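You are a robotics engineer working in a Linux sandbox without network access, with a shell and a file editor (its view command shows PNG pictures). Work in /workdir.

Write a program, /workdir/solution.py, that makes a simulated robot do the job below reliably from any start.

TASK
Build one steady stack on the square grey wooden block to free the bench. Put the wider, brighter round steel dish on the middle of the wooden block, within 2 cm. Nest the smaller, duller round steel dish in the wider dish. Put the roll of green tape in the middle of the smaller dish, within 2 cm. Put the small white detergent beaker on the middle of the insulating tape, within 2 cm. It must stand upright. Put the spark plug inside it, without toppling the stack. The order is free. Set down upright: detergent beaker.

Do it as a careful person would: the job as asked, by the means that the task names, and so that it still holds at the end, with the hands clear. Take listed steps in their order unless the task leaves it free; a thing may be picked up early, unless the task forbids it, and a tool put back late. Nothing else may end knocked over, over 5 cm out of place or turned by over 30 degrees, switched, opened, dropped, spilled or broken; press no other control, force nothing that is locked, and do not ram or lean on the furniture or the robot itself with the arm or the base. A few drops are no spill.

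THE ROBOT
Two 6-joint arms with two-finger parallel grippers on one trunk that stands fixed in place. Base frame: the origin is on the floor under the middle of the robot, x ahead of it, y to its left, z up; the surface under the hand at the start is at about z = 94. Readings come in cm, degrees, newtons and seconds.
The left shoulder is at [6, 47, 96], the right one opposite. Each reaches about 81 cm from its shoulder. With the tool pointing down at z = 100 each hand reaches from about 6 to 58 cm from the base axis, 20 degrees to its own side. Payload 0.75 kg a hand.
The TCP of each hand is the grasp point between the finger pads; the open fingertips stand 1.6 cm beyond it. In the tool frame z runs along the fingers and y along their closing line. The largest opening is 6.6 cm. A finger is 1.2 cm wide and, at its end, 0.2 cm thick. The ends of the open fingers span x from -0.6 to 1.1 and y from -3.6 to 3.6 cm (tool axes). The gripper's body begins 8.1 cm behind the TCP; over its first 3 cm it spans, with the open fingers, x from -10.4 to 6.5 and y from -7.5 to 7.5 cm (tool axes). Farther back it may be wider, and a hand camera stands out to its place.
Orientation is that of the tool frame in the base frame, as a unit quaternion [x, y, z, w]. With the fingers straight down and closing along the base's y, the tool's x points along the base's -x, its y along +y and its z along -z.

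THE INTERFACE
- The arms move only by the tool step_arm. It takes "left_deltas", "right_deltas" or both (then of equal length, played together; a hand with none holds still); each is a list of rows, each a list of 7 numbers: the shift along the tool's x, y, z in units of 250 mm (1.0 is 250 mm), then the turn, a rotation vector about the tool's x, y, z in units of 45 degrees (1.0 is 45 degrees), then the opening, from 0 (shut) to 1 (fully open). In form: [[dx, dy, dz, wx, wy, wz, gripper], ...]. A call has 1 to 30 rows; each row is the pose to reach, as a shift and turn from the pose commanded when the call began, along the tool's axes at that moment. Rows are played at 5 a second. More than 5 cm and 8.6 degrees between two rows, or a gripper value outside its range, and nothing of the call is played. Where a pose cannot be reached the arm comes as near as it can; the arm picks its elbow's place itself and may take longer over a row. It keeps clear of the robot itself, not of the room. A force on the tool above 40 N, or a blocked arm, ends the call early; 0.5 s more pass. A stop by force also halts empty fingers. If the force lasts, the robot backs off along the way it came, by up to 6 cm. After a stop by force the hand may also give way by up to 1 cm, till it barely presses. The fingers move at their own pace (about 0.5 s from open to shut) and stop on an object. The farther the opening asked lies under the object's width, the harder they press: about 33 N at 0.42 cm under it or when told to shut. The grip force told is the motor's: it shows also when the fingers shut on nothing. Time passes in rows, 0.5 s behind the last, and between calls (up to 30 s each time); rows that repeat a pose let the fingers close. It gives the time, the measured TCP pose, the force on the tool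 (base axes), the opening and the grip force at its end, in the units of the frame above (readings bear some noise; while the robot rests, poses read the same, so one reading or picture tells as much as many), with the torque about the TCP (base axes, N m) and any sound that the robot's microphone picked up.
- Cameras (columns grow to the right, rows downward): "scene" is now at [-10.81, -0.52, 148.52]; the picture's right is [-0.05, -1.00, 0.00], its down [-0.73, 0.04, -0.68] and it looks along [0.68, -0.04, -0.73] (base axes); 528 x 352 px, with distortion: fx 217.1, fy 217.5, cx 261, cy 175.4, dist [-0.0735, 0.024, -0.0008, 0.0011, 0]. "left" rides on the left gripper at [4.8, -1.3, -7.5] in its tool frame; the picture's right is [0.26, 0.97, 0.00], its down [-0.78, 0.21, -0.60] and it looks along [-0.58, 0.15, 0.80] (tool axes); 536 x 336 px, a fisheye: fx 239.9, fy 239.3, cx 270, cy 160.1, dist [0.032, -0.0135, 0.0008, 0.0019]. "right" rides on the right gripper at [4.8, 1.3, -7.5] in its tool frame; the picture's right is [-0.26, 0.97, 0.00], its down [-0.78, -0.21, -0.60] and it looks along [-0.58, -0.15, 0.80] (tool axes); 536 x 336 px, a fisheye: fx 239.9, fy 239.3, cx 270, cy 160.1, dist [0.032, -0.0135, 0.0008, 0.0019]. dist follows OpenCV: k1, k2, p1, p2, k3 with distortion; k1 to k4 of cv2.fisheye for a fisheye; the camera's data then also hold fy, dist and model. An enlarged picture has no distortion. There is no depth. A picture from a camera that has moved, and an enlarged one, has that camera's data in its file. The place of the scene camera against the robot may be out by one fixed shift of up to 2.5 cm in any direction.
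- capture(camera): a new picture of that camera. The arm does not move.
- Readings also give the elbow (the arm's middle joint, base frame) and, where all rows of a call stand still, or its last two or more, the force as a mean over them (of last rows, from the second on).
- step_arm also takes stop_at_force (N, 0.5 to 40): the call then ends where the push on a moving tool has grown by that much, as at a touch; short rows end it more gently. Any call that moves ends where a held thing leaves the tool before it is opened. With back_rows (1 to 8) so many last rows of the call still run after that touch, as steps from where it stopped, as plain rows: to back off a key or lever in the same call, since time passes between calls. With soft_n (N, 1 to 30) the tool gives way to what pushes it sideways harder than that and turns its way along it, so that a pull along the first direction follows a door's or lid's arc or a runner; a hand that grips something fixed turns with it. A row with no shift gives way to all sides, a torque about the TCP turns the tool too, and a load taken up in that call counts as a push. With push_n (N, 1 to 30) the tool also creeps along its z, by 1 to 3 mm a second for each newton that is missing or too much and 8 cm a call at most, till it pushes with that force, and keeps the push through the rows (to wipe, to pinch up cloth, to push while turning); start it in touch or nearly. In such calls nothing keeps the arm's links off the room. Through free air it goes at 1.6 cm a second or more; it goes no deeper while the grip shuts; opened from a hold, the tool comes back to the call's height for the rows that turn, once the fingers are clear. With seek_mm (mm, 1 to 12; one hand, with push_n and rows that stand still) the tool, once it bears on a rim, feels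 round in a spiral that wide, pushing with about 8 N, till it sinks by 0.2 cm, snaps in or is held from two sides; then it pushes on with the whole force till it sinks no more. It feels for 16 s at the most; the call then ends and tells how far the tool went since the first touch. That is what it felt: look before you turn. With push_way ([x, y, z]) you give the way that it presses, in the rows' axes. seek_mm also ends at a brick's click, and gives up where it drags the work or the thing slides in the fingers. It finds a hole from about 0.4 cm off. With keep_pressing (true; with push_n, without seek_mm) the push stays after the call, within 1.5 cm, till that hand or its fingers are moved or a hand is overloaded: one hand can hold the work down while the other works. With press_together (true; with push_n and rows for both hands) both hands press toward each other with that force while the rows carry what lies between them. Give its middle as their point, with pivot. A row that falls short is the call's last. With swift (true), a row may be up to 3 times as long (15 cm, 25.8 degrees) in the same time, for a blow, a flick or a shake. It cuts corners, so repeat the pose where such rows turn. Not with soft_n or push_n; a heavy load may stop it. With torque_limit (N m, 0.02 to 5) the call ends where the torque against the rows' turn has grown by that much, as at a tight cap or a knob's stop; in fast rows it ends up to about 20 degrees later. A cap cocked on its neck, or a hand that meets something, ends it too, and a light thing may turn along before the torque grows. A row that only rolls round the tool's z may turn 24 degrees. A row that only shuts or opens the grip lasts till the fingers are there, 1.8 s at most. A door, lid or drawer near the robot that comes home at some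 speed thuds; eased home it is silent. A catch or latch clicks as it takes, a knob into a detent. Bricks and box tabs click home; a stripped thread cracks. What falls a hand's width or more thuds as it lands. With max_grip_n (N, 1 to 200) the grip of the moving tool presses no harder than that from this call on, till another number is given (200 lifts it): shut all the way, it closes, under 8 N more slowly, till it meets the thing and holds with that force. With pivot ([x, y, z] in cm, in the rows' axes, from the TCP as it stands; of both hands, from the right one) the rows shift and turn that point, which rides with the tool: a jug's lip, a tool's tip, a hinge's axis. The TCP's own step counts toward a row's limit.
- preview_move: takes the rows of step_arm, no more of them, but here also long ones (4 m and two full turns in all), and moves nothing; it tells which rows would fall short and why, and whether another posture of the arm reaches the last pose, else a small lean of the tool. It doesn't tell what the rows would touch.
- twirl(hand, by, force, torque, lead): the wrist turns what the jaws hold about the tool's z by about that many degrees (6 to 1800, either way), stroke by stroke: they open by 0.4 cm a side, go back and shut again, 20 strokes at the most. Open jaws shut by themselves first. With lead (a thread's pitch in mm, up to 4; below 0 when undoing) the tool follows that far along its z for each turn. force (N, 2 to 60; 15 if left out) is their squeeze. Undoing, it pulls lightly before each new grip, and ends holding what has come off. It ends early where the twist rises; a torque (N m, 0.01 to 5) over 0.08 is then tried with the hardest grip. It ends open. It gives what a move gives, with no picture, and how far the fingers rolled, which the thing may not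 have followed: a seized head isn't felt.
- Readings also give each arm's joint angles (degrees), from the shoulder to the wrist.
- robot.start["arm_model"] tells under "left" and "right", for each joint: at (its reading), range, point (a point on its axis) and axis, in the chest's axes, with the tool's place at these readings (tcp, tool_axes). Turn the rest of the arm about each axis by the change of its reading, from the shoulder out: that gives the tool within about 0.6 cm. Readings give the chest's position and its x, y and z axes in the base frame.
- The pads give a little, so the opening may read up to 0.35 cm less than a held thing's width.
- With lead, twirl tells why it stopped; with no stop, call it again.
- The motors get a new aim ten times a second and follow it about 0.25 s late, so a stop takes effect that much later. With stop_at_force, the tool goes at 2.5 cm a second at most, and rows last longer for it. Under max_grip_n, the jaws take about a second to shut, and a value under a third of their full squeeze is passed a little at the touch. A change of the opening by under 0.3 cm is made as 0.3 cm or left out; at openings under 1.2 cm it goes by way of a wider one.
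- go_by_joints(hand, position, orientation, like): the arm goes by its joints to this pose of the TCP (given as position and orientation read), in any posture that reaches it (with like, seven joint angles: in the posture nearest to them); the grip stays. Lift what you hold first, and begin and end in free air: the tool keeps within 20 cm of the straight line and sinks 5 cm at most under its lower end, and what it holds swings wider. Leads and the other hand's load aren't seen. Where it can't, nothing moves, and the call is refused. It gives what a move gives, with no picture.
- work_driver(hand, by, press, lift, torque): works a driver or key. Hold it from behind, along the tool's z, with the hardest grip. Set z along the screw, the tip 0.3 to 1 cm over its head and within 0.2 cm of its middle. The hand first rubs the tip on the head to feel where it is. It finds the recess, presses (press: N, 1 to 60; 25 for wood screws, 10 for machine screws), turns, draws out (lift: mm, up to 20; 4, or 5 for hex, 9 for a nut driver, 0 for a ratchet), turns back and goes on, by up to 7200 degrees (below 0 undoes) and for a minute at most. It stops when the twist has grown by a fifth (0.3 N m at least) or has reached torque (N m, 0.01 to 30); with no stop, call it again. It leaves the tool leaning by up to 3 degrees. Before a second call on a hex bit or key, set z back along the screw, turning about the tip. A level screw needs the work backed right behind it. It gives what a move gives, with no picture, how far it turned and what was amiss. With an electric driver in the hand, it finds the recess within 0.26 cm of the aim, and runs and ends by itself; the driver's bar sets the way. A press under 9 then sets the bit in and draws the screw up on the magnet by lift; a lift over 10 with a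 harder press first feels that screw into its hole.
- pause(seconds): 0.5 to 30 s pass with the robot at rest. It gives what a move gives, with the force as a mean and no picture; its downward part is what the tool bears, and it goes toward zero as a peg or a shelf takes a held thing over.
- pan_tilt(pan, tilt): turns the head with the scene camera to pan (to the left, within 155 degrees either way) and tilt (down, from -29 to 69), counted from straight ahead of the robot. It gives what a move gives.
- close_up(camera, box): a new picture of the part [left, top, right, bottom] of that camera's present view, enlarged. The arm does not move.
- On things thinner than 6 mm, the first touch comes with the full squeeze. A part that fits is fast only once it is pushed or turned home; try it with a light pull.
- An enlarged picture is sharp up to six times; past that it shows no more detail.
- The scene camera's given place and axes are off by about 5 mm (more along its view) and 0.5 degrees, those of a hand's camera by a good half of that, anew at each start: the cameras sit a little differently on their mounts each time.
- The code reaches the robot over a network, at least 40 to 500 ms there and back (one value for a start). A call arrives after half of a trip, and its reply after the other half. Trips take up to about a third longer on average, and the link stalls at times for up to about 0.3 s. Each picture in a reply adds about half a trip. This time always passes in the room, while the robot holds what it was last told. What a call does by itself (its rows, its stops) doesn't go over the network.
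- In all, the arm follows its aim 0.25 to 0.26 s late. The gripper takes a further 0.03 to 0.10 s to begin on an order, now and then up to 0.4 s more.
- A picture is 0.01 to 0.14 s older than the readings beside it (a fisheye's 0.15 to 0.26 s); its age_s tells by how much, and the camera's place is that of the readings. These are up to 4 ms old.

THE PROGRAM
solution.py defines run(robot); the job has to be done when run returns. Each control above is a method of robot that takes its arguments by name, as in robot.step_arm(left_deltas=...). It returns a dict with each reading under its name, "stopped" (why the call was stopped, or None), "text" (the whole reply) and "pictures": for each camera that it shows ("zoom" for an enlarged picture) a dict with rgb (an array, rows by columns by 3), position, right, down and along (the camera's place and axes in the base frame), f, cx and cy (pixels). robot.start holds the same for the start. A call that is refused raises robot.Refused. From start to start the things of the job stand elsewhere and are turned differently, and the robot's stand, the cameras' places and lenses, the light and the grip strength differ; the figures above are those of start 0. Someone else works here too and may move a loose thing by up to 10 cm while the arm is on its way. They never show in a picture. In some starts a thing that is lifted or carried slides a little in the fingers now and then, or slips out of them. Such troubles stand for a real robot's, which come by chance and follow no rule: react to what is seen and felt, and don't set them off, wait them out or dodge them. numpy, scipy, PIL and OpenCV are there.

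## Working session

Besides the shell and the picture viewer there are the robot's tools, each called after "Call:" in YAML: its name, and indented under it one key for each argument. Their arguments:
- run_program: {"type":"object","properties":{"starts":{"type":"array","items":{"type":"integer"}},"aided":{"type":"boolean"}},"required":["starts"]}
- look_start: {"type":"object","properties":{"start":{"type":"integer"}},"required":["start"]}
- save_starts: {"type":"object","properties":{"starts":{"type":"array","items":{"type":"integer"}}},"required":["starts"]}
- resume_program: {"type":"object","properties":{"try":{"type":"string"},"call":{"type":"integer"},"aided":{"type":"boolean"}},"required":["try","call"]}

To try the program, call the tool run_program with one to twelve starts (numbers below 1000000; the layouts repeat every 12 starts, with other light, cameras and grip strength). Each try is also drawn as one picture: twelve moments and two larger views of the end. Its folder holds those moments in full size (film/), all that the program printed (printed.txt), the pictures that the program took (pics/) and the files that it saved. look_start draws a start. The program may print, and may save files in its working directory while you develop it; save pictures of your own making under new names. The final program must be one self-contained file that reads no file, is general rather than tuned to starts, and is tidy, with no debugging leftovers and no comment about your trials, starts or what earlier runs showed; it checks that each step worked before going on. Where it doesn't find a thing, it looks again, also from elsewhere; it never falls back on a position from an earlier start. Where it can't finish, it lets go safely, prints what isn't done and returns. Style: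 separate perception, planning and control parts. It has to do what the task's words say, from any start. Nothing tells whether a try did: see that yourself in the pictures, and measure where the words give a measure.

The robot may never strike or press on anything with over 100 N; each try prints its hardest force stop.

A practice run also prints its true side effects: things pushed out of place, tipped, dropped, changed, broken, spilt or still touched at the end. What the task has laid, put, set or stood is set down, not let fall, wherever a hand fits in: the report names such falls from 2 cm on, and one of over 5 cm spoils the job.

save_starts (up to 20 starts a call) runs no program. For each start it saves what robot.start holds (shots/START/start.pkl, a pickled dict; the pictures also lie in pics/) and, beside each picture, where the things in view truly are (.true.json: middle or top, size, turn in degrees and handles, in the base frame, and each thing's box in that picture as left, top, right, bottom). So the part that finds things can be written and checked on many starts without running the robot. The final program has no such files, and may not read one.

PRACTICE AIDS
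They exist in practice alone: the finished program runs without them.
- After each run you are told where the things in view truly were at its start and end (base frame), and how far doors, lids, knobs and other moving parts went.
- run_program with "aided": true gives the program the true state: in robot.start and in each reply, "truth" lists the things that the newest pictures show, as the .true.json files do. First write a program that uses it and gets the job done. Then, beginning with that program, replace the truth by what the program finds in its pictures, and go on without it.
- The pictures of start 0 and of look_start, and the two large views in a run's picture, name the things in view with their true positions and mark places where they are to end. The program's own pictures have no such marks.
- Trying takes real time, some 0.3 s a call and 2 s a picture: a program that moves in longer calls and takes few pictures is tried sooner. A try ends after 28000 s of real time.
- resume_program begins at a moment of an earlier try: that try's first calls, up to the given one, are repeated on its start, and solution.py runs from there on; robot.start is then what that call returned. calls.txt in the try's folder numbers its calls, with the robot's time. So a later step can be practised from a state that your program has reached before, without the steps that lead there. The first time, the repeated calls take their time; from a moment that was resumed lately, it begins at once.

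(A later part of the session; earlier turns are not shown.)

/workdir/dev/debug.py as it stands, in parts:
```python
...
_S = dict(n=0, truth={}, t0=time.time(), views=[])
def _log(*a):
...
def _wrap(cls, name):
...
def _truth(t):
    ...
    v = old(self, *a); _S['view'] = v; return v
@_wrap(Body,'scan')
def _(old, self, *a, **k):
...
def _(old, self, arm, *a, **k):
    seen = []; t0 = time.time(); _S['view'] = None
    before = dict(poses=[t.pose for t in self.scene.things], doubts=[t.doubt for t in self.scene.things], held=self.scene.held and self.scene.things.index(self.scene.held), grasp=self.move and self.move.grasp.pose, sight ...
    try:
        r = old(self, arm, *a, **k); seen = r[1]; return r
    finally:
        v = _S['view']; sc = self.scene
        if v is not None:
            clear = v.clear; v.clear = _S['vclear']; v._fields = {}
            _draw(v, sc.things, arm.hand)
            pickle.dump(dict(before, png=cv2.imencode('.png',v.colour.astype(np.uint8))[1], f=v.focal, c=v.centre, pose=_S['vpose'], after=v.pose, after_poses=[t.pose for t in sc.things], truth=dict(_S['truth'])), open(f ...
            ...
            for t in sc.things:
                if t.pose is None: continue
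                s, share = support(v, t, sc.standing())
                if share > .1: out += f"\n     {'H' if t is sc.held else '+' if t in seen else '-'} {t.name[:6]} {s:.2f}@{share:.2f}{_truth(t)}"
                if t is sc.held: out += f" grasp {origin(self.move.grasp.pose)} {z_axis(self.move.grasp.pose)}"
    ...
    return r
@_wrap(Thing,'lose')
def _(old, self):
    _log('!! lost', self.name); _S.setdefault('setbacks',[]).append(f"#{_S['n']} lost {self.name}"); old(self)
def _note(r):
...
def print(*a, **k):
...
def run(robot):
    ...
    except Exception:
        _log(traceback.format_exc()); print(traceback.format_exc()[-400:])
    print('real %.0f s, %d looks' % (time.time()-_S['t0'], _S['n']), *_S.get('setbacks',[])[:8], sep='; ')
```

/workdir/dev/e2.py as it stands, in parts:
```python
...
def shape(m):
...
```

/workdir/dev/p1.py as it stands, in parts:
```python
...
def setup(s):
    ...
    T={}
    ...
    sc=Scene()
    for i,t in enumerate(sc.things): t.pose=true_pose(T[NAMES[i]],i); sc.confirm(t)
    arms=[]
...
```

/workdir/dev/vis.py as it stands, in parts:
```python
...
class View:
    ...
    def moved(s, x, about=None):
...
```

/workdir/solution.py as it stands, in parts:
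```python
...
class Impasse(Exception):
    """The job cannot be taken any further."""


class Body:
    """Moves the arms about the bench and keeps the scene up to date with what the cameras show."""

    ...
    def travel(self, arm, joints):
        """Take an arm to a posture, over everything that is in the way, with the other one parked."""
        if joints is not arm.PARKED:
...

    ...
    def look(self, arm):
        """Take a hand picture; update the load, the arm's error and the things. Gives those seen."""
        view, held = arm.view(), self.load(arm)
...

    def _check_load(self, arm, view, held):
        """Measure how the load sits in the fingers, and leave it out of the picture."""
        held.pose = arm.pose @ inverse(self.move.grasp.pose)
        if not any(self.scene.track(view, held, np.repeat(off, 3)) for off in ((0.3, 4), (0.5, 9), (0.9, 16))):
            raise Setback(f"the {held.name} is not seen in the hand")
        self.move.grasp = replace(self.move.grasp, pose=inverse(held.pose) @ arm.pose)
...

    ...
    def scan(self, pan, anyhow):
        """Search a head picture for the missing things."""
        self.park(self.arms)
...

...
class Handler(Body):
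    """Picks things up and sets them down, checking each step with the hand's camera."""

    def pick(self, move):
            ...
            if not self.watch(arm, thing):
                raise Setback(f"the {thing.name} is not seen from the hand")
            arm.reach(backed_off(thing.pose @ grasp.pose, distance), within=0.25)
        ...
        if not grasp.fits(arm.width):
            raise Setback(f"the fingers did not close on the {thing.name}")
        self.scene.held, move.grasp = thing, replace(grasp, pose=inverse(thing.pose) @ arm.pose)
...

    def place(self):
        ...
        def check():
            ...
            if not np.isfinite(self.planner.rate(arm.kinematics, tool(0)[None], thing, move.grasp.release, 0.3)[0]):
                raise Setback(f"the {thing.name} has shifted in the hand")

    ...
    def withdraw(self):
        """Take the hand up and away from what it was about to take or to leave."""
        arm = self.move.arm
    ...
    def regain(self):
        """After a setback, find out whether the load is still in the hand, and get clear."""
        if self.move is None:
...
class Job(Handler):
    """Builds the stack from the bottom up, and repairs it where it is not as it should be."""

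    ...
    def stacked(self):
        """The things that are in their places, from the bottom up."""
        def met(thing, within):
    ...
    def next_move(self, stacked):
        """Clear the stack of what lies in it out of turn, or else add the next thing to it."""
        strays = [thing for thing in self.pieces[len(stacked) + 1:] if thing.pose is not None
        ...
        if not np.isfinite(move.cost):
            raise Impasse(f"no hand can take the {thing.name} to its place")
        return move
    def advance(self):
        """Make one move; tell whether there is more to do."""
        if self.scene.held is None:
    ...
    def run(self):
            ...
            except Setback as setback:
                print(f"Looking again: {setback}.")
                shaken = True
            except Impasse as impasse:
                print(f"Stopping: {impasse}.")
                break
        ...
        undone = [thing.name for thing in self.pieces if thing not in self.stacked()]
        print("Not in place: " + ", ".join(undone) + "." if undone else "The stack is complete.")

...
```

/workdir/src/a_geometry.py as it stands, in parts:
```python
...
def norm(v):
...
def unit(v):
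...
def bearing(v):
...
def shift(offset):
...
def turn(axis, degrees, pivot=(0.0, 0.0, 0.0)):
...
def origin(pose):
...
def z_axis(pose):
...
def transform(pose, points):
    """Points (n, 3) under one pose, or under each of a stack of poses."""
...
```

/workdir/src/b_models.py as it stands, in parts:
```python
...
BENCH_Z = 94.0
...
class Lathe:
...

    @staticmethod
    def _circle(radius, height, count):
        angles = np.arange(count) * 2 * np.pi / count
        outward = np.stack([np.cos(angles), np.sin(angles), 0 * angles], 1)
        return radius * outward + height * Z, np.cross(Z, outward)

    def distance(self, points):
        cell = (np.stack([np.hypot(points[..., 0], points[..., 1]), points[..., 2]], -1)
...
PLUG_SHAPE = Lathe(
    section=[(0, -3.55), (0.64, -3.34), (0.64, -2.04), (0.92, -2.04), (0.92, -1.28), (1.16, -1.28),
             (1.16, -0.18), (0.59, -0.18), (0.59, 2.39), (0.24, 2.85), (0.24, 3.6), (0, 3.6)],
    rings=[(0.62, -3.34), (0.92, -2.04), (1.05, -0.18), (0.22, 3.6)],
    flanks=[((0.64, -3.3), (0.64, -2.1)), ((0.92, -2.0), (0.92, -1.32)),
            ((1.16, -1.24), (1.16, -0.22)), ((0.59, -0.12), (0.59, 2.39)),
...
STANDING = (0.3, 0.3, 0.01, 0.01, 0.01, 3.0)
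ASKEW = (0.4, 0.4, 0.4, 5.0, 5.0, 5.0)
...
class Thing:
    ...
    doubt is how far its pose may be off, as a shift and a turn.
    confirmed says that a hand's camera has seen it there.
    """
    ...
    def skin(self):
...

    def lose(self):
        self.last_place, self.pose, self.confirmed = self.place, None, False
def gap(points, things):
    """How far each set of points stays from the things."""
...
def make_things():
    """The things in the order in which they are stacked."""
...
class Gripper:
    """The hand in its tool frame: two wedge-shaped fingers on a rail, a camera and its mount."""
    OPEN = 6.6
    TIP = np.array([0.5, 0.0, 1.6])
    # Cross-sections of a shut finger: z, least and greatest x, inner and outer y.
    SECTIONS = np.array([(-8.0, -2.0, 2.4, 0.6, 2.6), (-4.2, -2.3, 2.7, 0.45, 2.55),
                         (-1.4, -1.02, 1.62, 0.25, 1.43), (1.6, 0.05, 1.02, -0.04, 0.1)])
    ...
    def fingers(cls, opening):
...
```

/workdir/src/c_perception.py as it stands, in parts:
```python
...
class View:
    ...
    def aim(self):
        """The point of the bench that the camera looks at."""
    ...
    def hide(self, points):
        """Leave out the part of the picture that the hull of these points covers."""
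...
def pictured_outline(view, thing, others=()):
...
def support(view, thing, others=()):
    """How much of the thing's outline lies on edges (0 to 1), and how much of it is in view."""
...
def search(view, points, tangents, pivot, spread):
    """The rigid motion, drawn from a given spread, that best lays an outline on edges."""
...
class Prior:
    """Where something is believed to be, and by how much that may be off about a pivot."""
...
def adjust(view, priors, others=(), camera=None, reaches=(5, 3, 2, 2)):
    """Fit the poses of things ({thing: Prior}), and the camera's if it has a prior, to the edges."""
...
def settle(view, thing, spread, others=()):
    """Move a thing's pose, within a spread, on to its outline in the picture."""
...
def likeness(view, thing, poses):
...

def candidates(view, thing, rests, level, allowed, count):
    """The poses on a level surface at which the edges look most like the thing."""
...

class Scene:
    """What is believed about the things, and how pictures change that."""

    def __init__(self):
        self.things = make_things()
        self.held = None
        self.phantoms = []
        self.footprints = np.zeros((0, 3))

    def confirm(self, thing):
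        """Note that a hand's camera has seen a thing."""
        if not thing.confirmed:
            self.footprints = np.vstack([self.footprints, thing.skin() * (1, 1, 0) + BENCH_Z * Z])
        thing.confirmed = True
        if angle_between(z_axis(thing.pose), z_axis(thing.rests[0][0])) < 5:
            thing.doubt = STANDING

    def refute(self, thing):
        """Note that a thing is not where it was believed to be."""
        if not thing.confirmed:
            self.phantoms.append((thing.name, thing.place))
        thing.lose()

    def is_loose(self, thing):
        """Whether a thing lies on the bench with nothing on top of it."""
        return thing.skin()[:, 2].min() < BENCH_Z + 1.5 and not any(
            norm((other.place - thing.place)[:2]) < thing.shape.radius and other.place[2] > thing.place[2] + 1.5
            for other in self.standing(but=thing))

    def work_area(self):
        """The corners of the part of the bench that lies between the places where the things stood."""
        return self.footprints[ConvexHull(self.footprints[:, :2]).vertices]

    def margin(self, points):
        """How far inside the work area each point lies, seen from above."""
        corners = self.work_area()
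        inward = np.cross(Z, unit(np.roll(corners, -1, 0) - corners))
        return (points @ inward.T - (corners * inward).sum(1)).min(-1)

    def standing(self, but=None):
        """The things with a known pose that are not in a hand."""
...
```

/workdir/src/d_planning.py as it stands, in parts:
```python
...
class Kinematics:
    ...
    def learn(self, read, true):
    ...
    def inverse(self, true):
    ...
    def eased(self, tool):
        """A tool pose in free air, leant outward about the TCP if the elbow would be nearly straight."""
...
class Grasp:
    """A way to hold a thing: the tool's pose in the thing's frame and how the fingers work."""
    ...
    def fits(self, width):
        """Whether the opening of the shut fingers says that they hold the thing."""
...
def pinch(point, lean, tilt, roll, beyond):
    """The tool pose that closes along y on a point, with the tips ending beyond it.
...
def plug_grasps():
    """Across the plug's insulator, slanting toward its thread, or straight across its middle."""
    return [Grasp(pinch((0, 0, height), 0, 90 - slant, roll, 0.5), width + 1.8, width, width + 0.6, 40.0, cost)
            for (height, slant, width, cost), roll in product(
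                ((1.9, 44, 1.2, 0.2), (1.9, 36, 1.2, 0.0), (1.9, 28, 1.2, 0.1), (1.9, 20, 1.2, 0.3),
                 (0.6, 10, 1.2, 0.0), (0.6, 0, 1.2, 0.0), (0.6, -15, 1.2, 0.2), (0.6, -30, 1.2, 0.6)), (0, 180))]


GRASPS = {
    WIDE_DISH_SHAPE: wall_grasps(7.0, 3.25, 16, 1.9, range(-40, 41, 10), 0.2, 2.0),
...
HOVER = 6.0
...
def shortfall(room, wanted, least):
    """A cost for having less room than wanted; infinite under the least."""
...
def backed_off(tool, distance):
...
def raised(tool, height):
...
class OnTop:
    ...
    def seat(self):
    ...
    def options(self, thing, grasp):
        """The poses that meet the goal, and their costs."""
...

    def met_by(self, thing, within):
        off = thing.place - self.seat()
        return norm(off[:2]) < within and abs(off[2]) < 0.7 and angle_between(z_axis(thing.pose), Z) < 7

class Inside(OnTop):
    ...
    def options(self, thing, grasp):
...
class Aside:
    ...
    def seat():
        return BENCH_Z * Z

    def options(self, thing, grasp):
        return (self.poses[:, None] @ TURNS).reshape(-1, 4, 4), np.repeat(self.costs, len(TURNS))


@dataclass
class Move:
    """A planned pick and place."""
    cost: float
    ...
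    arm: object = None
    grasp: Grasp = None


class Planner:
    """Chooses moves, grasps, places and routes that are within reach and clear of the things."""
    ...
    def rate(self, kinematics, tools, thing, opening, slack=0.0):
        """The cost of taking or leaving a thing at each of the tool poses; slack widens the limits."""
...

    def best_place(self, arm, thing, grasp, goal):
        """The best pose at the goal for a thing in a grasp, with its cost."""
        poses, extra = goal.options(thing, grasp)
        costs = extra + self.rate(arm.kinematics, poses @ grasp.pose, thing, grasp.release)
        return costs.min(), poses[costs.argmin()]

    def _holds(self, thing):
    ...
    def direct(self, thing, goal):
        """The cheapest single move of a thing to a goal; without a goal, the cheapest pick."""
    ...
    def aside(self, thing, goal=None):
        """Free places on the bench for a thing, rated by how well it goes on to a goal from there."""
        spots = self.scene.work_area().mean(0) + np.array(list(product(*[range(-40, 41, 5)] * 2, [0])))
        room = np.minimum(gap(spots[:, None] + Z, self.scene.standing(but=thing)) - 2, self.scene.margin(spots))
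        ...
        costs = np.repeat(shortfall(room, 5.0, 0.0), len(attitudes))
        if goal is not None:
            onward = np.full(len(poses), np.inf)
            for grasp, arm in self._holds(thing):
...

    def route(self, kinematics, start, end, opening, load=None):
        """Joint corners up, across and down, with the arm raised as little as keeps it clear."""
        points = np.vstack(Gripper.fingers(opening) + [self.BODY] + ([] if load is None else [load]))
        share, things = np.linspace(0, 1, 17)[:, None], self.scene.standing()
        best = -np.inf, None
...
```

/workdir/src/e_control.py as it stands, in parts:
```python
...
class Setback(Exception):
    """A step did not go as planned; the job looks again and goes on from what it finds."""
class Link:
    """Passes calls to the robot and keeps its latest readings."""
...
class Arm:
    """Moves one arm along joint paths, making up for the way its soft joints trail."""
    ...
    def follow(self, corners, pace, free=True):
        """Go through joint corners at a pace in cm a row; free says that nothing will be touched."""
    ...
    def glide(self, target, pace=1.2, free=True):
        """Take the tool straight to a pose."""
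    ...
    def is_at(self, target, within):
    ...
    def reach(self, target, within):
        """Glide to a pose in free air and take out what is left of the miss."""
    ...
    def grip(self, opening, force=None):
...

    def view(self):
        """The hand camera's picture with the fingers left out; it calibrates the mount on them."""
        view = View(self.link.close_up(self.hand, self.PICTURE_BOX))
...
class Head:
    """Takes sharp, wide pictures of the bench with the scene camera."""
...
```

View /tmp/s.png

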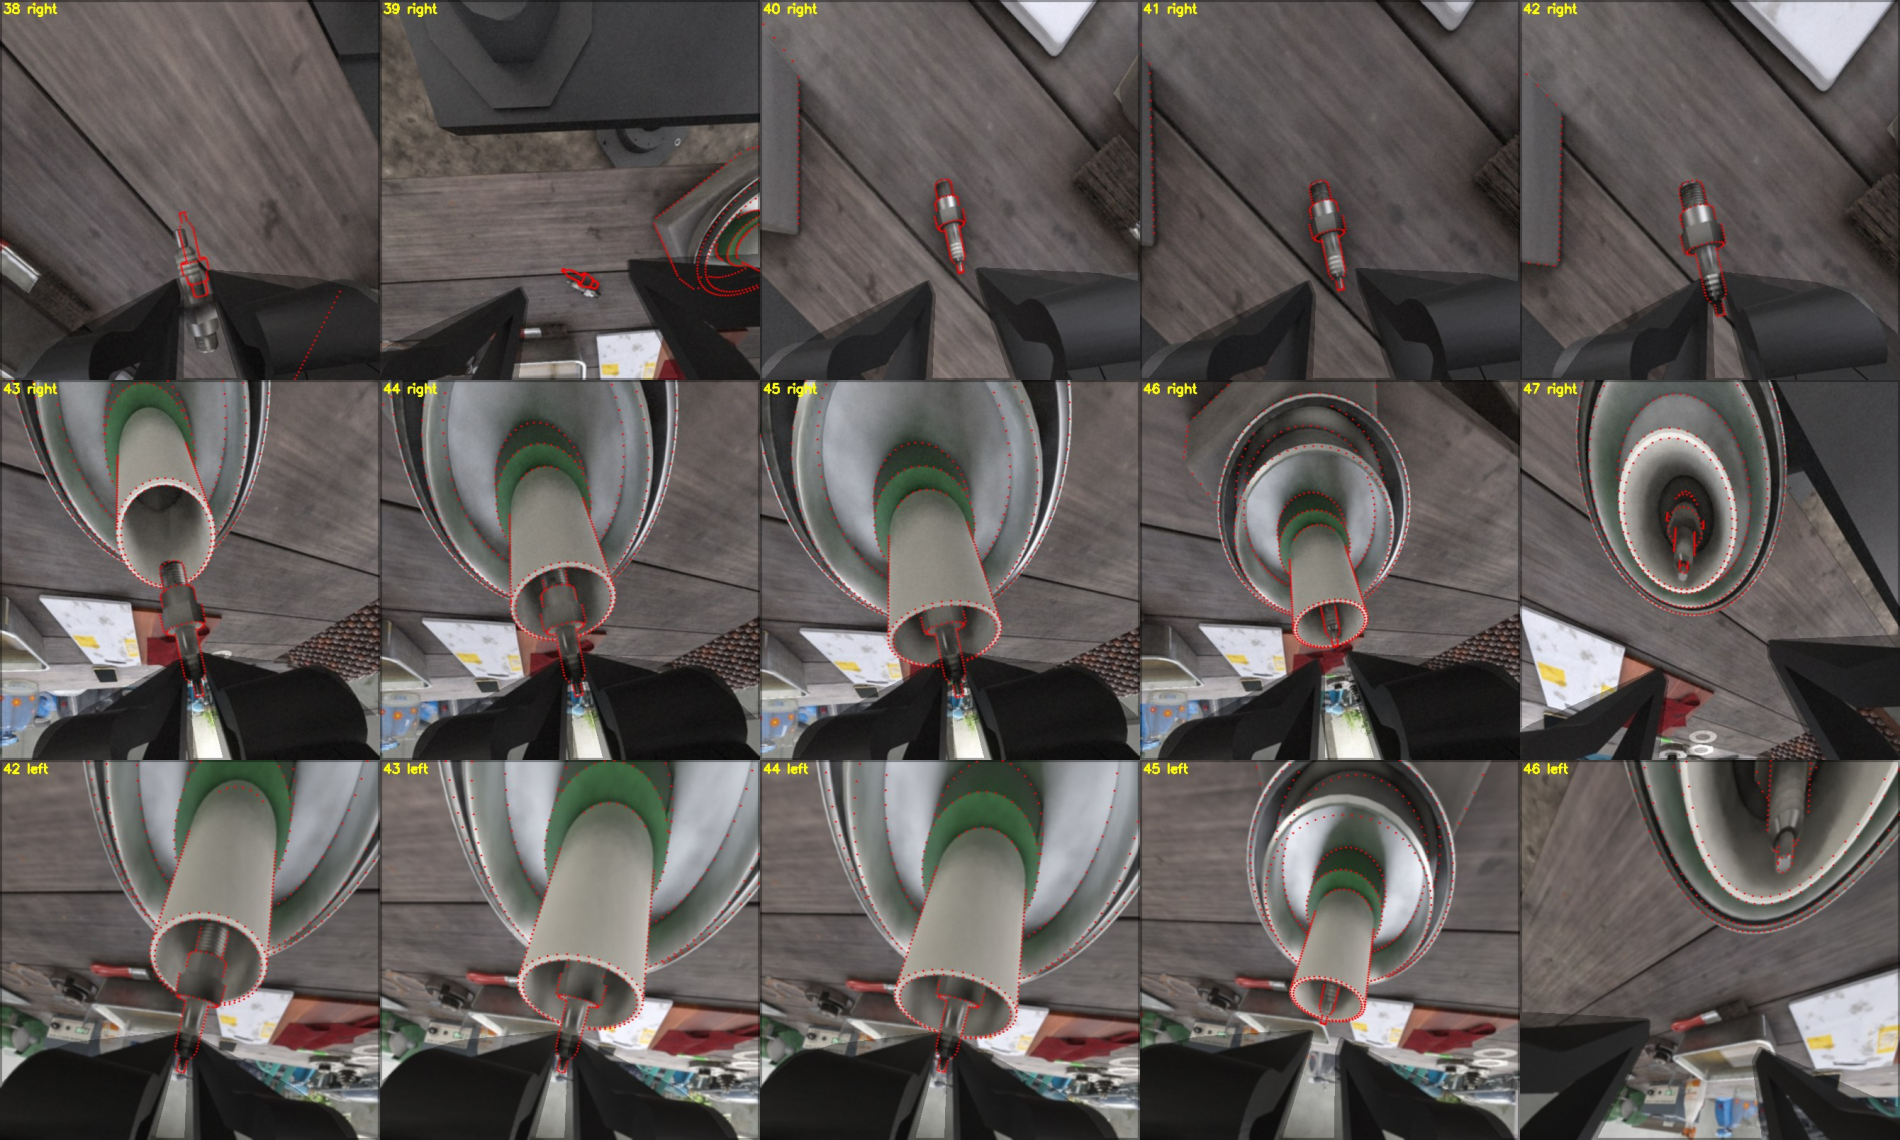

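```bash
cd /workdir && python3 - <<'E'
p='src/b_models.py'; s=open(p).read()
s=s.replace("    TIP = np.array([0.5, 0.0, 1.6])\n","    TIP = np.array([0.5, 0.0, 1.6])\n    EYE = np.array([4.8, 0.0, -7.5])\n")
s=s.replace("    confirmed says that a hand's camera has seen it there.","    confirmed says that the pictures leave no doubt that it is there.")
open(p,'w').write(s)

p='src/c_perception.py'; s=open(p).read()
a=s.index('class Scene:')
s=s[:a]+'''class Scene:
    """What is believed about the things, and how pictures change that."""

    def __init__(self):
        self.things = make_things()
        self.held = None
        self.phantoms = []
        self.area = np.zeros((0, 3))

    def standing(self, but=None):
        """The things with a known pose that are not in a hand."""
        return [t for t in self.things if t.pose is not None and t not in (self.held, but)]

    def missing(self):
        return [t for t in self.things if t.pose is None]

    def pile(self, thing):
        """A thing with those that lie over or under it."""
        return [other for other in self.standing()
                if norm((other.place - thing.place)[:2]) < max(thing.shape.radius, other.shape.radius)]

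    def widen_area(self):
        """The work area is the part of the bench between the places where the things have stood."""
        points = np.vstack([self.area] + [t.skin() for t in self.standing() if t.confirmed])
        self.area = points[ConvexHull(points[:, :2]).vertices] * (1, 1, 0) + BENCH_Z * Z

    def margin(self, points):
        """How far inside the work area each point lies, seen from above."""
        inward = np.cross(Z, unit(np.roll(self.area, -1, 0) - self.area))
        return (points @ inward.T - (self.area * inward).sum(1)).min(-1)

    def refute(self, thing):
        """Note that a thing is not where it was believed to be, and is not to be sought there from afar."""
        self.phantoms.append((thing, thing.place))
        thing.lose()

    def shows(self, view, thing):
        score, share = support(view, thing, self.standing())
        return score >= thing.proof and share >= 0.12 and (
            thing.confirmed or not thing.on_bench() or likeness(view, thing, thing.pose) > 0.15)

    def denies(self, view, thing):
        """Whether the picture has a near, open view of a thing's place and nothing like it is there."""
        score, share = support(view, thing, self.standing())
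        return score < 0.33 and share > 0.5 and norm(thing.place - view.eye) < 42

    def in_view(self, view):
        others = self.standing()
        return [t for t in others if support(view, t, others)[1] >= 0.12]

    def register(self, view, pivot, spread):
        """Correct the camera's pose by the things in its picture, and theirs; tell which were seen."""
        others, expected = self.standing(), self.in_view(view)
        if not expected:
            return []
        camera, priors = Prior(view.pose, spread, pivot), {t: Prior(t.pose, t.doubt) for t in expected}
        points, tangents = map(np.vstack, zip(*(pictured_outline(view, t, others) for t in expected)))
        view.pose = inverse(search(view, points, tangents, pivot, spread)) @ view.pose
        adjust(view, priors, others, camera, (8, 5, 3))
        for thing in expected:
            if not self.shows(view, thing):
                thing.pose = priors[thing].pose
                settle(view, thing, 3 * priors[thing].spread, others)
                if self.shows(view, thing) and support(view, thing, others)[1] > 0.3:
                    priors[thing].spread *= 3
                else:
                    thing.pose = priors.pop(thing).pose
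        adjust(view, priors, others, camera, (3, 2))
        return list(priors)

    def track(self, view, thing, spread):
        """Follow a thing that may have shifted within a spread; tell whether it was seen."""
        trial = replace(thing)
        settle(view, trial, spread, self.standing(but=thing))
        score, share = support(view, trial, self.standing(but=thing))
        if score >= thing.proof and share >= 0.15:
            thing.pose = trial.pose
        return thing.pose is trial.pose

    def _best_match(self, view, thing, rests, spread, level, centre, reach):
        """The score and the pose of what looks most like a thing on one level surface."""
        others = self.standing(but=thing)
        room = 0.5 * min(thing.shape.radius, 3)

        def allowed(places):
            free = norm((places - centre)[..., :2]) < reach
            for other in others:
                if other.place[2] < level + 1.5:
                    free &= other.distance(places + (room + 0.3) * Z) > room
            for phantom, place in self.phantoms:
                if phantom is thing and norm(place - view.eye) > 42:
                    free &= norm((places - place)[..., :2]) > 3
            return free

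        best = 0.0, None
        for pose in candidates(view, thing, rests, level, allowed, 16 if thing.paleness else 5):
            trial = replace(thing, pose=pose)
            settle(view, trial, spread, others)
            score, share = support(view, trial, others)
            score *= likeness(view, thing, trial.pose) ** 0.25 * min(1, share / 0.55) * roundness(view, trial)
            if score > best[0] and gap(trial.skin(), others) > -0.8:
                best = score, trial.pose
        return best

    def find(self, view, thing, centre, reach, anyhow=False):
        """Search the bench around a point for a thing; tell whether it was found.

        With anyhow it may also lie on the things that come before it, askew, or on its side.
        """
        surfaces, attitudes = [(BENCH_Z, centre, reach)], [(thing.rests[:1], STANDING)]
        if anyhow:
            surfaces += [(base.place[2] + base.shape.seat, base.place, base.shape.radius)
                         for base in self.things[:self.things.index(thing)] if base.pose is not None]
            attitudes.append((thing.rests[1:], ASKEW))
        for rests, doubt in attitudes:
            matches = [self._best_match(view, thing, rests, 1.5 * np.array(doubt), *s) for s in surfaces]
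            score, pose = max(matches, key=lambda match: match[0])
            if score > thing.proof - (0.05 if thing.paleness else 0):
                thing.pose, thing.doubt = pose, doubt
                thing.confirmed = doubt is STANDING and not thing.paleness and score > 0.7
                return True
        return False

    def find_inside(self, view, thing, cup):
        """Search a cup for a rod that leans in it; tell whether it was found."""
        others, best = self.standing(but=thing), (0.0, None)
        for way, lean, end in product(range(0, 360, 30), (16, 28), (0, 180)):
            pose = (shift(cup.place + (cup.shape.seat + 0.1) * Z) @ turn(Z, way) @ shift((1.9 - lean / 9) * X)
                    @ turn(Y, lean) @ shift(thing.shape.height * Z) @ turn(Y, end))
            trial = replace(thing, pose=pose)
            adjust(view, {trial: Prior(pose, (0.3, 0.3, 0.15, 4, 4, 4))}, others, reaches=(9, 5, 3))
            score, share = support(view, trial, others)
            best = max(best, (score * min(1, share / 0.5), trial.pose), key=lambda match: match[0])
        if best[0] > 0.33:
            thing.pose, thing.doubt, thing.confirmed = best[1], ASKEW, True
        return best[0] > 0.33


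'''
s=s.replace('''def candidates(view''','''def roundness(view, thing):
    """Less than 1 where a thing is seen so nearly edge-on that straight lines could pass for it."""
    if thing.shape.radius < thing.shape.height:
        return 1.0
    return min(1.0, abs(unit(view.eye - thing.place) @ z_axis(thing.pose)) / 0.5)


def candidates(view''')
open(p,'w').write(s)
p='src/b_models.py'; s=open(p).read()
s=s.replace('''    def lose(self):''','''    def on_bench(self):
        return self.skin()[:, 2].min() < BENCH_Z + 1.5

    def lose(self):''')
open(p,'w').write(s)

p='src/d_planning.py'; s=open(p).read()
s=s.replace("(0.6, 10, 1.2, 0.0), (0.6, 0, 1.2, 0.0), (0.6, -15, 1.2, 0.2), (0.6, -30, 1.2, 0.6)","(1.3, 10, 1.2, 0.0), (1.3, 0, 1.2, 0.0), (1.5, -15, 1.2, 0.2), (1.7, -30, 1.2, 0.6)")
s=s.replace('''    """Across the plug's insulator, slanting toward its thread, or straight across its middle."""
    return [Grasp(pinch((0, 0, height), 0, 90 - slant, roll, 0.5), width + 1.8, width, width + 0.6, 40.0, cost)
            for (height, slant, width, cost), roll in product(''','''    """Across the plug's insulator, with the tool slanting toward the thread or away from it."""
    return [Grasp(pinch((0, 0, height), 0, 90 - slant, roll, 0.5), 3.2, 1.2, 1.8, 40.0, cost)
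            for (height, slant, cost), roll in product(''')
import re
a=s.index("                ((1.9, 44"); b=s.index("GRASPS = {")
s=s[:a]+'''                ((1.9, 44, 0.2), (1.9, 36, 0.0), (1.9, 28, 0.1), (1.9, 20, 0.3),
                 (1.3, 10, 0.0), (1.3, 0, 0.0), (1.5, -15, 0.2), (1.7, -30, 0.6)), (0, 180))]


'''+s[b:]
s=s.replace('''    def best_place(self, arm, thing, grasp, goal):
        """The best pose at the goal for a thing in a grasp, with its cost."""
        poses, extra = goal.options(thing, grasp)
        costs = extra + self.rate(arm.kinematics, poses @ grasp.pose, thing, grasp.release)
        return costs.min(), poses[costs.argmin()]
''','''    def best_place(self, arm, thing, grasp, goal, slack=0.0):
        """The best pose at the goal for a thing in a grasp, with its cost."""
        poses, extra = goal.options(thing, grasp)
        costs = extra + self.rate(arm.kinematics, poses @ grasp.pose, thing, goal.release(grasp), slack)
        return costs.min(), poses[costs.argmin()]
''')
s=s.replace('''    def met_by(self, thing, within):
        off = thing.place - self.seat()
        return norm(off[:2]) < within and''','''    @staticmethod
    def release(grasp):
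        return grasp.release

    def met_by(self, thing, within):
        off = thing.place - self.seat()
        return norm(off[:2]) < within and''')
s=s.replace('''        return BENCH_Z * Z

''','''        return BENCH_Z * Z

    @staticmethod
    def release(grasp):
        return grasp.opening

''')
a=s.index("        spots = self.scene.work_area()"); b=s.index("        if goal is not None:\n            onward")
s=s[:a]+'''        spots = self.scene.area.mean(0) + np.array(list(product(*[range(-42, 43, 3)] * 2, [0])))
        room = np.minimum(gap(spots[:, None] + Z, self.scene.standing(but=thing)) - 2,
                          self.scene.margin(spots) + 2) - thing.shape.reach
        roomiest = np.argsort(-room)
        chosen = roomiest[:max((room > 0).sum(), 1)][::1 + (room > 0).sum() // 30]
        rest, period = thing.rests[0]
        attitudes = turn(Z, np.arange(0, max(period, 1), 30)) @ rest
        poses = (shift(spots[chosen])[:, None] @ attitudes).reshape(-1, 4, 4)
        costs = np.repeat(2 * shortfall(room[chosen], 6.0, -1.0), len(attitudes))
'''+s[b:]
a=s.index("    def route(self")
s=s[:a]+'''    def _hand(self, opening, load):
        return np.vstack(Gripper.fingers(opening) + [self.BODY] + ([] if load is None else [load]))

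    def viewpoint(self, kinematics, point, distance, load):
        """Joints at which the hand is clear and its camera looks at a point, as steeply as the arm can."""
        way = point - kinematics.shoulder
        heading = turn(Z, np.clip(bearing(way), -85, 85))
        target = shift(kinematics.shoulder) @ heading @ shift((np.clip(norm(way[:2]), 18, 64), 0, way[2]))
        for further, tilt in product(range(0, 17, 4), range(0, 51, 5)):
            eye = origin(target @ turn(Y, min(12 - tilt, 0)) @ shift((distance + further) * Z))
            tool = shift(eye) @ heading @ turn(Y, 180 - tilt) @ shift(-Gripper.EYE)
            joints, hand = kinematics.inverse(tool), transform(tool, self._hand(Gripper.OPEN, load))
            if joints[2] > 32 and min(gap(hand, self.scene.standing()), hand[:, 2].min() - self.BYSTANDERS_Z) > 2.5:
                break
        return np.clip(joints, kinematics.LOW, kinematics.HIGH)

'''+s[a:]
s=s.replace('''        points = np.vstack(Gripper.fingers(opening) + [self.BODY] + ([] if load is None else [load]))
        share, things''','''        points = self._hand(opening, load)
        share, things''')
open(p,'w').write(s)
E
cat > src/f_task.py <<'E'
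# ============================================================================
# Task
# ============================================================================

class Impasse(Exception):
    """The job cannot be taken any further."""


class Explorer:
    """Moves the arms about the bench and keeps the scene up to date with what the cameras show."""

    def __init__(self, robot):
        link = Link(robot)
        self.arms = [Arm(link, hand) for hand in ("left", "right")]
        self.head = Head(link)
        self.scene = Scene()
        self.planner = Planner(self.scene, self.arms)
        self.block = self.scene.things[0]
        self.move = None

    def load(self, arm):
        """Points on what an arm holds, in its tool frame, or None."""
        if self.scene.held is not None and self.move.arm is arm:
            return transform(inverse(self.move.grasp.pose), self.scene.held.shape.skin)
        return None

    def travel(self, arm, joints):
        """Take an arm to a posture, over everything that is in the way, with the other one parked."""
        if joints is not arm.PARKED:
            self.park(other for other in self.arms if other is not arm)
        load = self.load(arm)
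        route = self.planner.route(arm.kinematics, arm.joints, joints, max(arm.opening, arm.width), load)
        arm.follow(route, 3.6 if load is None else 2.4)

    def park(self, arms):
        for arm in arms:
            if np.abs(arm.joints - arm.PARKED)[:3].max() > 12:
                self.travel(arm, arm.PARKED)

    def look(self, arm):
        """Take a hand picture; update the load, the arm's error and the things. Gives those seen."""
        view, loaded = arm.view(), self.load(arm) is not None
        if loaded:
            self._check_load(view)
        first = not any(other.sighted for other in self.arms)
        off = (0.3, 0.3, 1.5) if arm.sighted else (1.5, 0.6, 3.5) if first else (0.6, 0.6, 3.5)
        expected = view.pose
        seen = self.scene.register(view, origin(arm.pose), np.repeat(off, (2, 1, 3)))
        if len(seen) >= (1 if arm.sighted else 2):
            true = view.pose @ inverse(expected) @ arm.pose
            if first:
                rebase = shift((origin(arm.pose) - origin(true)) * (1, 1, 0))
                for body in self.scene.standing() + [view]:
                    body.pose = rebase @ body.pose
                self.head.correction, true = rebase @ self.head.correction, rebase @ true
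            arm.kinematics.learn(arm.read_pose, true)
            arm.sighted = True
        for thing in self.scene.standing():
            if thing in seen:
                thing.confirm()
            elif arm.sighted and self.scene.denies(view, thing):
                thing.confirmed = False
        if loaded:
            self.scene.held.pose = arm.pose @ inverse(self.move.grasp.pose)
        return view, seen

    def _check_load(self, view):
        """Measure how the load sits in the fingers, and leave it out of the picture."""
        move, held = self.move, self.scene.held
        held.pose = move.arm.pose @ inverse(move.grasp.pose)
        if any(self.scene.track(view, held, np.repeat(off, 3)) for off in ((0.3, 4), (0.5, 9), (0.9, 16))):
            move.grasp = replace(move.grasp, pose=inverse(held.pose) @ move.arm.pose)
            move.unseen = 0
        else:
            move.unseen += 1
            if move.unseen <= 2 or not move.grasp.fits(move.arm.width):
                raise Setback(f"the {held.name} is not seen in the hand")
        view.hide(held.skin())

    def watch(self, arm, thing):
        """Make sure from where the hand is that a thing is in its place, and that nothing near has moved."""
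        view, seen = self.look(arm)
        pile = self.scene.pile(thing)
        if set(pile) & set(self.scene.in_view(view)) and not set(pile) & set(seen):
            thing.confirmed = False
        doubtful = [other for other in self.scene.standing()
                    if not other.confirmed and norm(other.place - thing.place) < 16]
        for other in doubtful:
            if other.on_bench() and self.scene.pile(other) == [other]:
                before = other.place
                if self.scene.find(view, other, before, 13) and norm(other.place - before) > 1:
                    raise Setback(f"the {other.name} has moved")
        if not thing.confirmed:
            raise Setback(f"the {thing.name} is not seen in its place")
        return thing in seen

    def nearest_arm(self, point):
        if self.scene.held is not None:
            return self.move.arm
        return min(self.arms, key=lambda arm: norm(point - arm.kinematics.shoulder) - 16 * arm.sighted)

    def look_at(self, arm, point, distance):
        if self.load(arm) is None:
            arm.opening = Gripper.OPEN
        self.travel(arm, self.planner.viewpoint(arm.kinematics, point, distance, self.load(arm)))
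        return self.look(arm)

    def survey(self, point, anyhow, distance=28, about=None):
        """Look down on a point with a hand; drop the beliefs it disproves and seek the missing things."""
        arm = self.nearest_arm(point)
        view, _ = self.look_at(arm, point, distance)
        for thing in self.scene.standing():
            if arm.sighted and not thing.confirmed and (thing is about or self.scene.denies(view, thing)):
                self.scene.refute(thing)
        for thing in self.scene.missing():
            self.scene.find(view, thing, point, 40, anyhow)

    def scan(self, pan, anyhow):
        """Search a head picture for the missing things."""
        self.park(self.arms)
        view = self.head.view(pan, self.arms)
        for _ in range(2):
            for thing in self.scene.missing():
                around = (view.aim(), 55) if self.block.pose is None else (self.block.place, 48)
                self.scene.find(view, thing, *around, anyhow)
            expected = view.pose
            self.scene.register(view, view.eye, (0.05, 0.05, 1.0, 0.4, 0.4, 0.05))
            self.head.correction = view.pose @ inverse(expected) @ self.head.correction

    def sweep(self, angle, anyhow):
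        """Survey the bench beside the middle of the known things."""
        if self.scene.standing():
            middle = np.mean([thing.place for thing in self.scene.standing()], axis=0) * (1, 1, 0) + BENCH_Z * Z
            swing = turn(Z, angle, self.nearest_arm(middle).kinematics.shoulder)
            self.survey(transform(swing, middle[None])[0], anyhow)

    def locate(self, wanted, looks):
        """Take further looks, each a (method, angle), until the wanted things are confirmed."""
        def lacking():
            return [thing for thing in wanted if not thing.confirmed and thing is not self.scene.held]

        def verify():
            for thing, distance in product(wanted, (22, 26)):
                if thing in lacking() and thing.pose is not None:
                    self.survey(thing.place, True, distance, about=thing)

        verify()
        for thing in wanted:
            if thing in lacking() and thing.last_place is not None:
                self.survey(thing.last_place * (1, 1, 0) + BENCH_Z * Z, True)
                verify()
        for method, angle in looks:
            if lacking():
                method(angle, True)
                verify()
        return not lacking()


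class Handler(Explorer):
    """Picks things up and sets them down, checking each step with the hand's camera."""

    def pick(self, move):
        arm, thing, grasp = move.arm, move.thing, move.grasp
        self.move, arm.opening = move, grasp.opening
        hover = arm.kinematics.eased(backed_off(thing.pose @ grasp.pose, HOVER))
        self.travel(arm, arm.kinematics.inverse(hover))
        for _ in range(2):
            if not self.watch(arm, thing):
                thing.confirmed = False
                raise Setback(f"the {thing.name} is not seen from the hand")
            arm.reach(backed_off(thing.pose @ grasp.pose, 3.0), within=0.25)
        arm.glide(thing.pose @ grasp.pose, 0.7, free=False)
        arm.grip(0.0, grasp.force)
        if not grasp.fits(arm.width):
            thing.confirmed = False
            raise Setback(f"the fingers did not close on the {thing.name}")
        self.scene.held, move.grasp = thing, replace(grasp, pose=inverse(thing.pose) @ arm.pose)
        arm.glide(arm.kinematics.eased(raised(arm.pose, 4.0)))
        self.look(arm)

    def placing(self):
        """Where to set the load down as it is now held: at its goal if that can be, or else aside."""
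        move = self.move
        for goal, slack in product((move.goal, None), (0.0, 0.3, 0.6)):
            if goal is not None and (move.unseen >= 2 or goal.base is not None and not goal.base.confirmed):
                continue
            move.goal = goal or self.planner.aside(move.thing)
            cost, pose = self.planner.best_place(move.arm, move.thing, move.grasp, move.goal, slack)
            if np.isfinite(cost):
                return pose
        raise Impasse(f"the {move.thing.name} cannot be set down as it is held")

    def place(self):
        pose = self.placing()
        move = self.move
        arm, thing, goal = move.arm, move.thing, move.goal
        offset = shift(-goal.seat()) @ pose

        def tool(height):
            return raised(shift(goal.seat()) @ offset @ move.grasp.pose, height)

        def check():
            if goal.base is None:
                self.look(arm)
            else:
                self.watch(arm, goal.base)
            if np.isinf(self.planner.rate(arm.kinematics, tool(0)[None], thing, goal.release(move.grasp), 0.8)):
                raise Setback(f"the {thing.name} has shifted in the hand")

        self.travel(arm, arm.kinematics.inverse(arm.kinematics.eased(tool(HOVER + 2))))
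        check()
        for height in (3.5, 1.5, 1.5, 1.5):
            arm.reach(tool(height), within=0.2)
            check()
            if height < 2 and arm.is_at(tool(height), 0.35):
                break
        arm.glide(tool(-0.15), 0.5, free=False)
        arm.release(goal.release(move.grasp))
        self.scene.held = None
        thing.pose, thing.doubt, thing.confirmed = shift(goal.seat()) @ offset, ASKEW, False
        self.withdraw()
        self.look(arm)

    def withdraw(self):
        """Take the hand up and away from what it was about to take or to leave."""
        arm = self.move.arm
        way = backed_off if self.scene.held is None else raised
        arm.glide(arm.kinematics.eased(way(arm.pose, HOVER)))

    def regain(self):
        """After a setback, find out whether the load is still in the hand, and get clear."""
        move, held = self.move, self.scene.held
        if move is None:
            return
        if held is not None:
            move.arm.grip(0.0)
            held.pose = move.arm.pose @ inverse(move.grasp.pose)
            if not move.grasp.fits(move.arm.width):
                self.scene.held = None
                held.lose()
        if self.scene.held is None and move.arm.opening == 0:
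            move.arm.release(move.grasp.release)
        try:
            if self.planner.is_low(move.arm.pose):
                self.withdraw()
        finally:
            self.move = None if self.scene.held is None else move


class Job(Handler):
    """Builds the stack from the bottom up, and repairs it where it is not as it should be."""

    STEPS = 28
    FRESH, SETTLED = 1.1, 1.7

    def __init__(self, robot):
        super().__init__(robot)
        self.pieces = self.scene.things[1:]
        self.goals = {thing: (Inside if thing.shape is PLUG_SHAPE else OnTop)(base)
                      for base, thing in zip(self.scene.things, self.pieces)}
        self.hemmed_in = None
        self.looks = [(self.scan, 0), (self.sweep, 0), (self.sweep, 25), (self.sweep, -25), (self.scan, 30),
                      (self.scan, -30), (self.sweep, 48), (self.sweep, -48)]

    def stacked(self):
        """The things that are in their places, from the bottom up."""
        def met(thing, within):
            goal = self.goals[thing]
            return thing in self.scene.standing() and goal.base.pose is not None and goal.met_by(thing, within)

        done = list(takewhile(lambda thing: met(thing, self.SETTLED), self.pieces))
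        return done if not done or met(done[-1], self.FRESH) else done[:-1]

    def next_move(self, stacked):
        """Clear the stack of what lies in it out of turn, or else add the next thing to it."""
        self.scene.widen_area()
        strays = [thing for thing in self.pieces[len(stacked) + 1:] if thing.confirmed
                  and (thing is self.hemmed_in or not thing.on_bench())]
        thing = max(strays, key=lambda stray: stray.place[2], default=self.pieces[len(stacked)])
        move = (self.planner.direct(thing, self.planner.aside(thing)) if strays
                else self.planner.move(thing, self.goals[thing]))
        if not np.isfinite(move.cost) and stacked and np.isfinite(
                Planner(self.scene, self.arms, ignored=stacked).direct(thing, None).cost):
            self.hemmed_in = thing
            move = self.planner.direct(stacked[-1], self.planner.aside(stacked[-1]))
        if not np.isfinite(move.cost):
            raise Impasse(f"no hand can take the {thing.name} to its place")
        return move

    def get_bearings(self):
        """Find the things with the head, and then with a hand, which calibrates its arm on them."""
        for method, angle in self.looks[:4]:
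            if self.scene.missing() or not any(arm.sighted for arm in self.arms):
                method(angle, False)

    def advance(self):
        """Make one move; tell whether there is more to do."""
        if self.scene.held is not None:
            self.locate([self.move.goal.base] if self.move.goal.base else [], self.looks)
        else:
            wanted = self.scene.things[:len(self.stacked()) + 2]
            if not self.locate(wanted, self.looks):
                raise Impasse("not found: " + ", ".join(t.name for t in wanted if not t.confirmed))
            stacked = self.stacked()
            if len(stacked) == len(self.pieces):
                return False
            if not self.pieces[len(stacked)].confirmed:
                return True
            move = self.next_move(stacked)
            if not move.arm.sighted:
                self.look_at(move.arm, (move.thing.place + self.block.place) / 2, 28)
                return True
            self.pick(move)
        self.place()
        move, self.move = self.move, None
        if move.thing is self.hemmed_in:
            self.hemmed_in = None
        if isinstance(move.goal, Inside):
            self.peer_into(move.arm, move.goal.base, move.thing)
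        return True

    def peer_into(self, arm, cup, thing):
        """Look into a cup to see whether a thing is in it."""
        thing.lose()
        for distance in (13, 17):
            view, seen = self.look_at(arm, cup.place + cup.shape.height * Z, distance)
            if cup in seen and self.scene.find_inside(view, thing, cup):
                break

    def run(self):
        shaken = False
        for step in range(self.STEPS):
            try:
                if step == 0:
                    self.get_bearings()
                if shaken:
                    shaken = False
                    self.regain()
                if not self.advance():
                    break
            except Setback as setback:
                print(f"Looking again: {setback}.")
                shaken = True
            except Impasse as impasse:
                print(f"Stopping: {impasse}.")
                break
        self.park(self.arms)
        undone = [thing.name for thing in self.pieces if thing not in self.stacked()]
        print("Not in place: " + ", ".join(undone) + "." if undone else "The stack is complete.")


def run(robot):
    Job(robot).run()
E
python3 - <<'E'
p='/workdir/src/b_models.py'; s=open(p).read()
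s=s.replace('''    def lose(self):''','''    def confirm(self):
        """Note that it has been seen in its place; if it rests as usual, its height is not in doubt."""
        self.confirmed = True
        if abs(z_axis(self.pose)[2] - z_axis(self.rests[0][0])[2]) < (0.005 if self.rests[0][1] < 360 else 0.1):
            self.doubt = STANDING

    def lose(self):''')
open(p,'w').write(s)
p='/workdir/src/d_planning.py'; s=open(p).read()
s=s.replace('''    grasp: Grasp = None

''','''    grasp: Grasp = None
    unseen: int = 0

''').replace('''"""A planned pick and place."""''','''"""A pick and place; unseen counts the latest pictures that failed to show the thing in the hand."""''')
s=s.replace('''    def viewpoint(self''','''    def is_low(self, tool):
        """Whether the fingertips are down among the things."""
        tip = transform(tool, Gripper.TIP[None])
        return tip[0, 2] < BENCH_Z + 4 or gap(tip, self.scene.standing()) < 4

    def viewpoint(self''')
open(p,'w').write(s)
p='/workdir/src/e_control.py'; s=open(p).read()
s=s.replace('''    def view(self):
        """The hand camera''','''    def release(self, opening):
        """Open the fingers to an opening, or as much further as it takes for them to let go."""
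        for _ in range(3):
            self.grip(min(max(opening, self.width + 0.6), Gripper.OPEN))
            if self.link.readings[self.hand + "_finger_force"] < 1.5 or self.width < self.opening:
                break

    def view(self):
        """The hand camera''')
open(p,'w').write(s)
p='/workdir/dev/debug.py'; s=open(p).read()
s=s.replace("_wrap(Body,","_wrap(Explorer,")
s=s.replace('''                s, share = support(v, t, sc.standing())
''','''                v.clear = _S['vclear'] if t is sc.held else clear; v._fields = {}
                s, share = support(v, t, sc.standing())
''')
s=s.replace("@_wrap(Thing,'lose')",'''@_wrap(Scene,'find_inside')
def _(old, self, view, thing, cup):
    r = old(self, view, thing, cup); _log('   ? inside', r, r and support(view, thing, self.standing()), _truth(thing)); return r
@_wrap(Thing,'lose')''')
s=s.replace("    _log('!! lost', self.name); _S.setdefault('setbacks',[]).append(f\"#{_S['n']} lost {self.name}\"); old(self)","    _log('!! lost', self.name); old(self)\n    if traceback.extract_stack()[-3].name!='peer_into': _S.setdefault('setbacks',[]).append(f\"#{_S['n']} lost {self.name}\")")
s=s.replace("print(traceback.format_exc()[-400:])","print(traceback.format_exc()[-250:])")
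open(p,'w').write(s)
E
sed -i 's/; sc.confirm(t)/; t.confirmed=True/; s/^    arms=\[\]/    sc.widen_area(); arms=[]/' dev/p1.py; ./build.sh debug; cd dev; python3 p1.py 2 0
```

```text
1818 solution.py
2 beaker r  c0.0 (st0.0 pl0.0) tilt 30/30 camx -0.5 [9, 20, 83, 31, 72, -85] [62, 17, 71, -30, 98, 100] 0.1s 
2 spark  r ASIDE c6.7 (st0.2 pl5.1) tilt 15/15 camx -0.3 [38, 48, 43, 14, 82, -67] [-6, 1, 110, 15, 63, -73] 5.4s ([36.2, -47.1, 1.2], 90)
2 spark  r  c2.1 (st0.1 pl1.4) tilt 28/36 camx -0.6 [16, 19, 93, -19, 89, -40] [62, 3, 86, -33, 75, 66] 0.3s ([0.3, 0.0, 4.7], 26)
0 small  l  c2.5 (st0.2 pl2.2) tilt 23/23 camx 0.3 [-56, 30, 73, 21, 87, 93] [-64, 43, 40, -14, 79, -112] 0.2s 
0 tape r  c2.6 (st0.2 pl0.8) tilt 20/20 camx -0.3 [48, 53, 35, 1, 72, -2] [64, 32, 58, -20, 91, 94] 0.2s 
0 beaker r  c0.0 (st0.0 pl0.0) tilt 30/30 camx -0.5 [32, 33, 65, 25, 64, -56] [69, 24, 60, -30, 94, 87] 0.1s 
0 spark  l  c2.9 (st0.3 pl2.4) tilt 20/44 camx -0.7 [-54, 27, 80, 11, 56, 147] [-66, 42, 36, -3, 59, 4] 0.3s ([0.1, -0.3, 5.0], 26)
```

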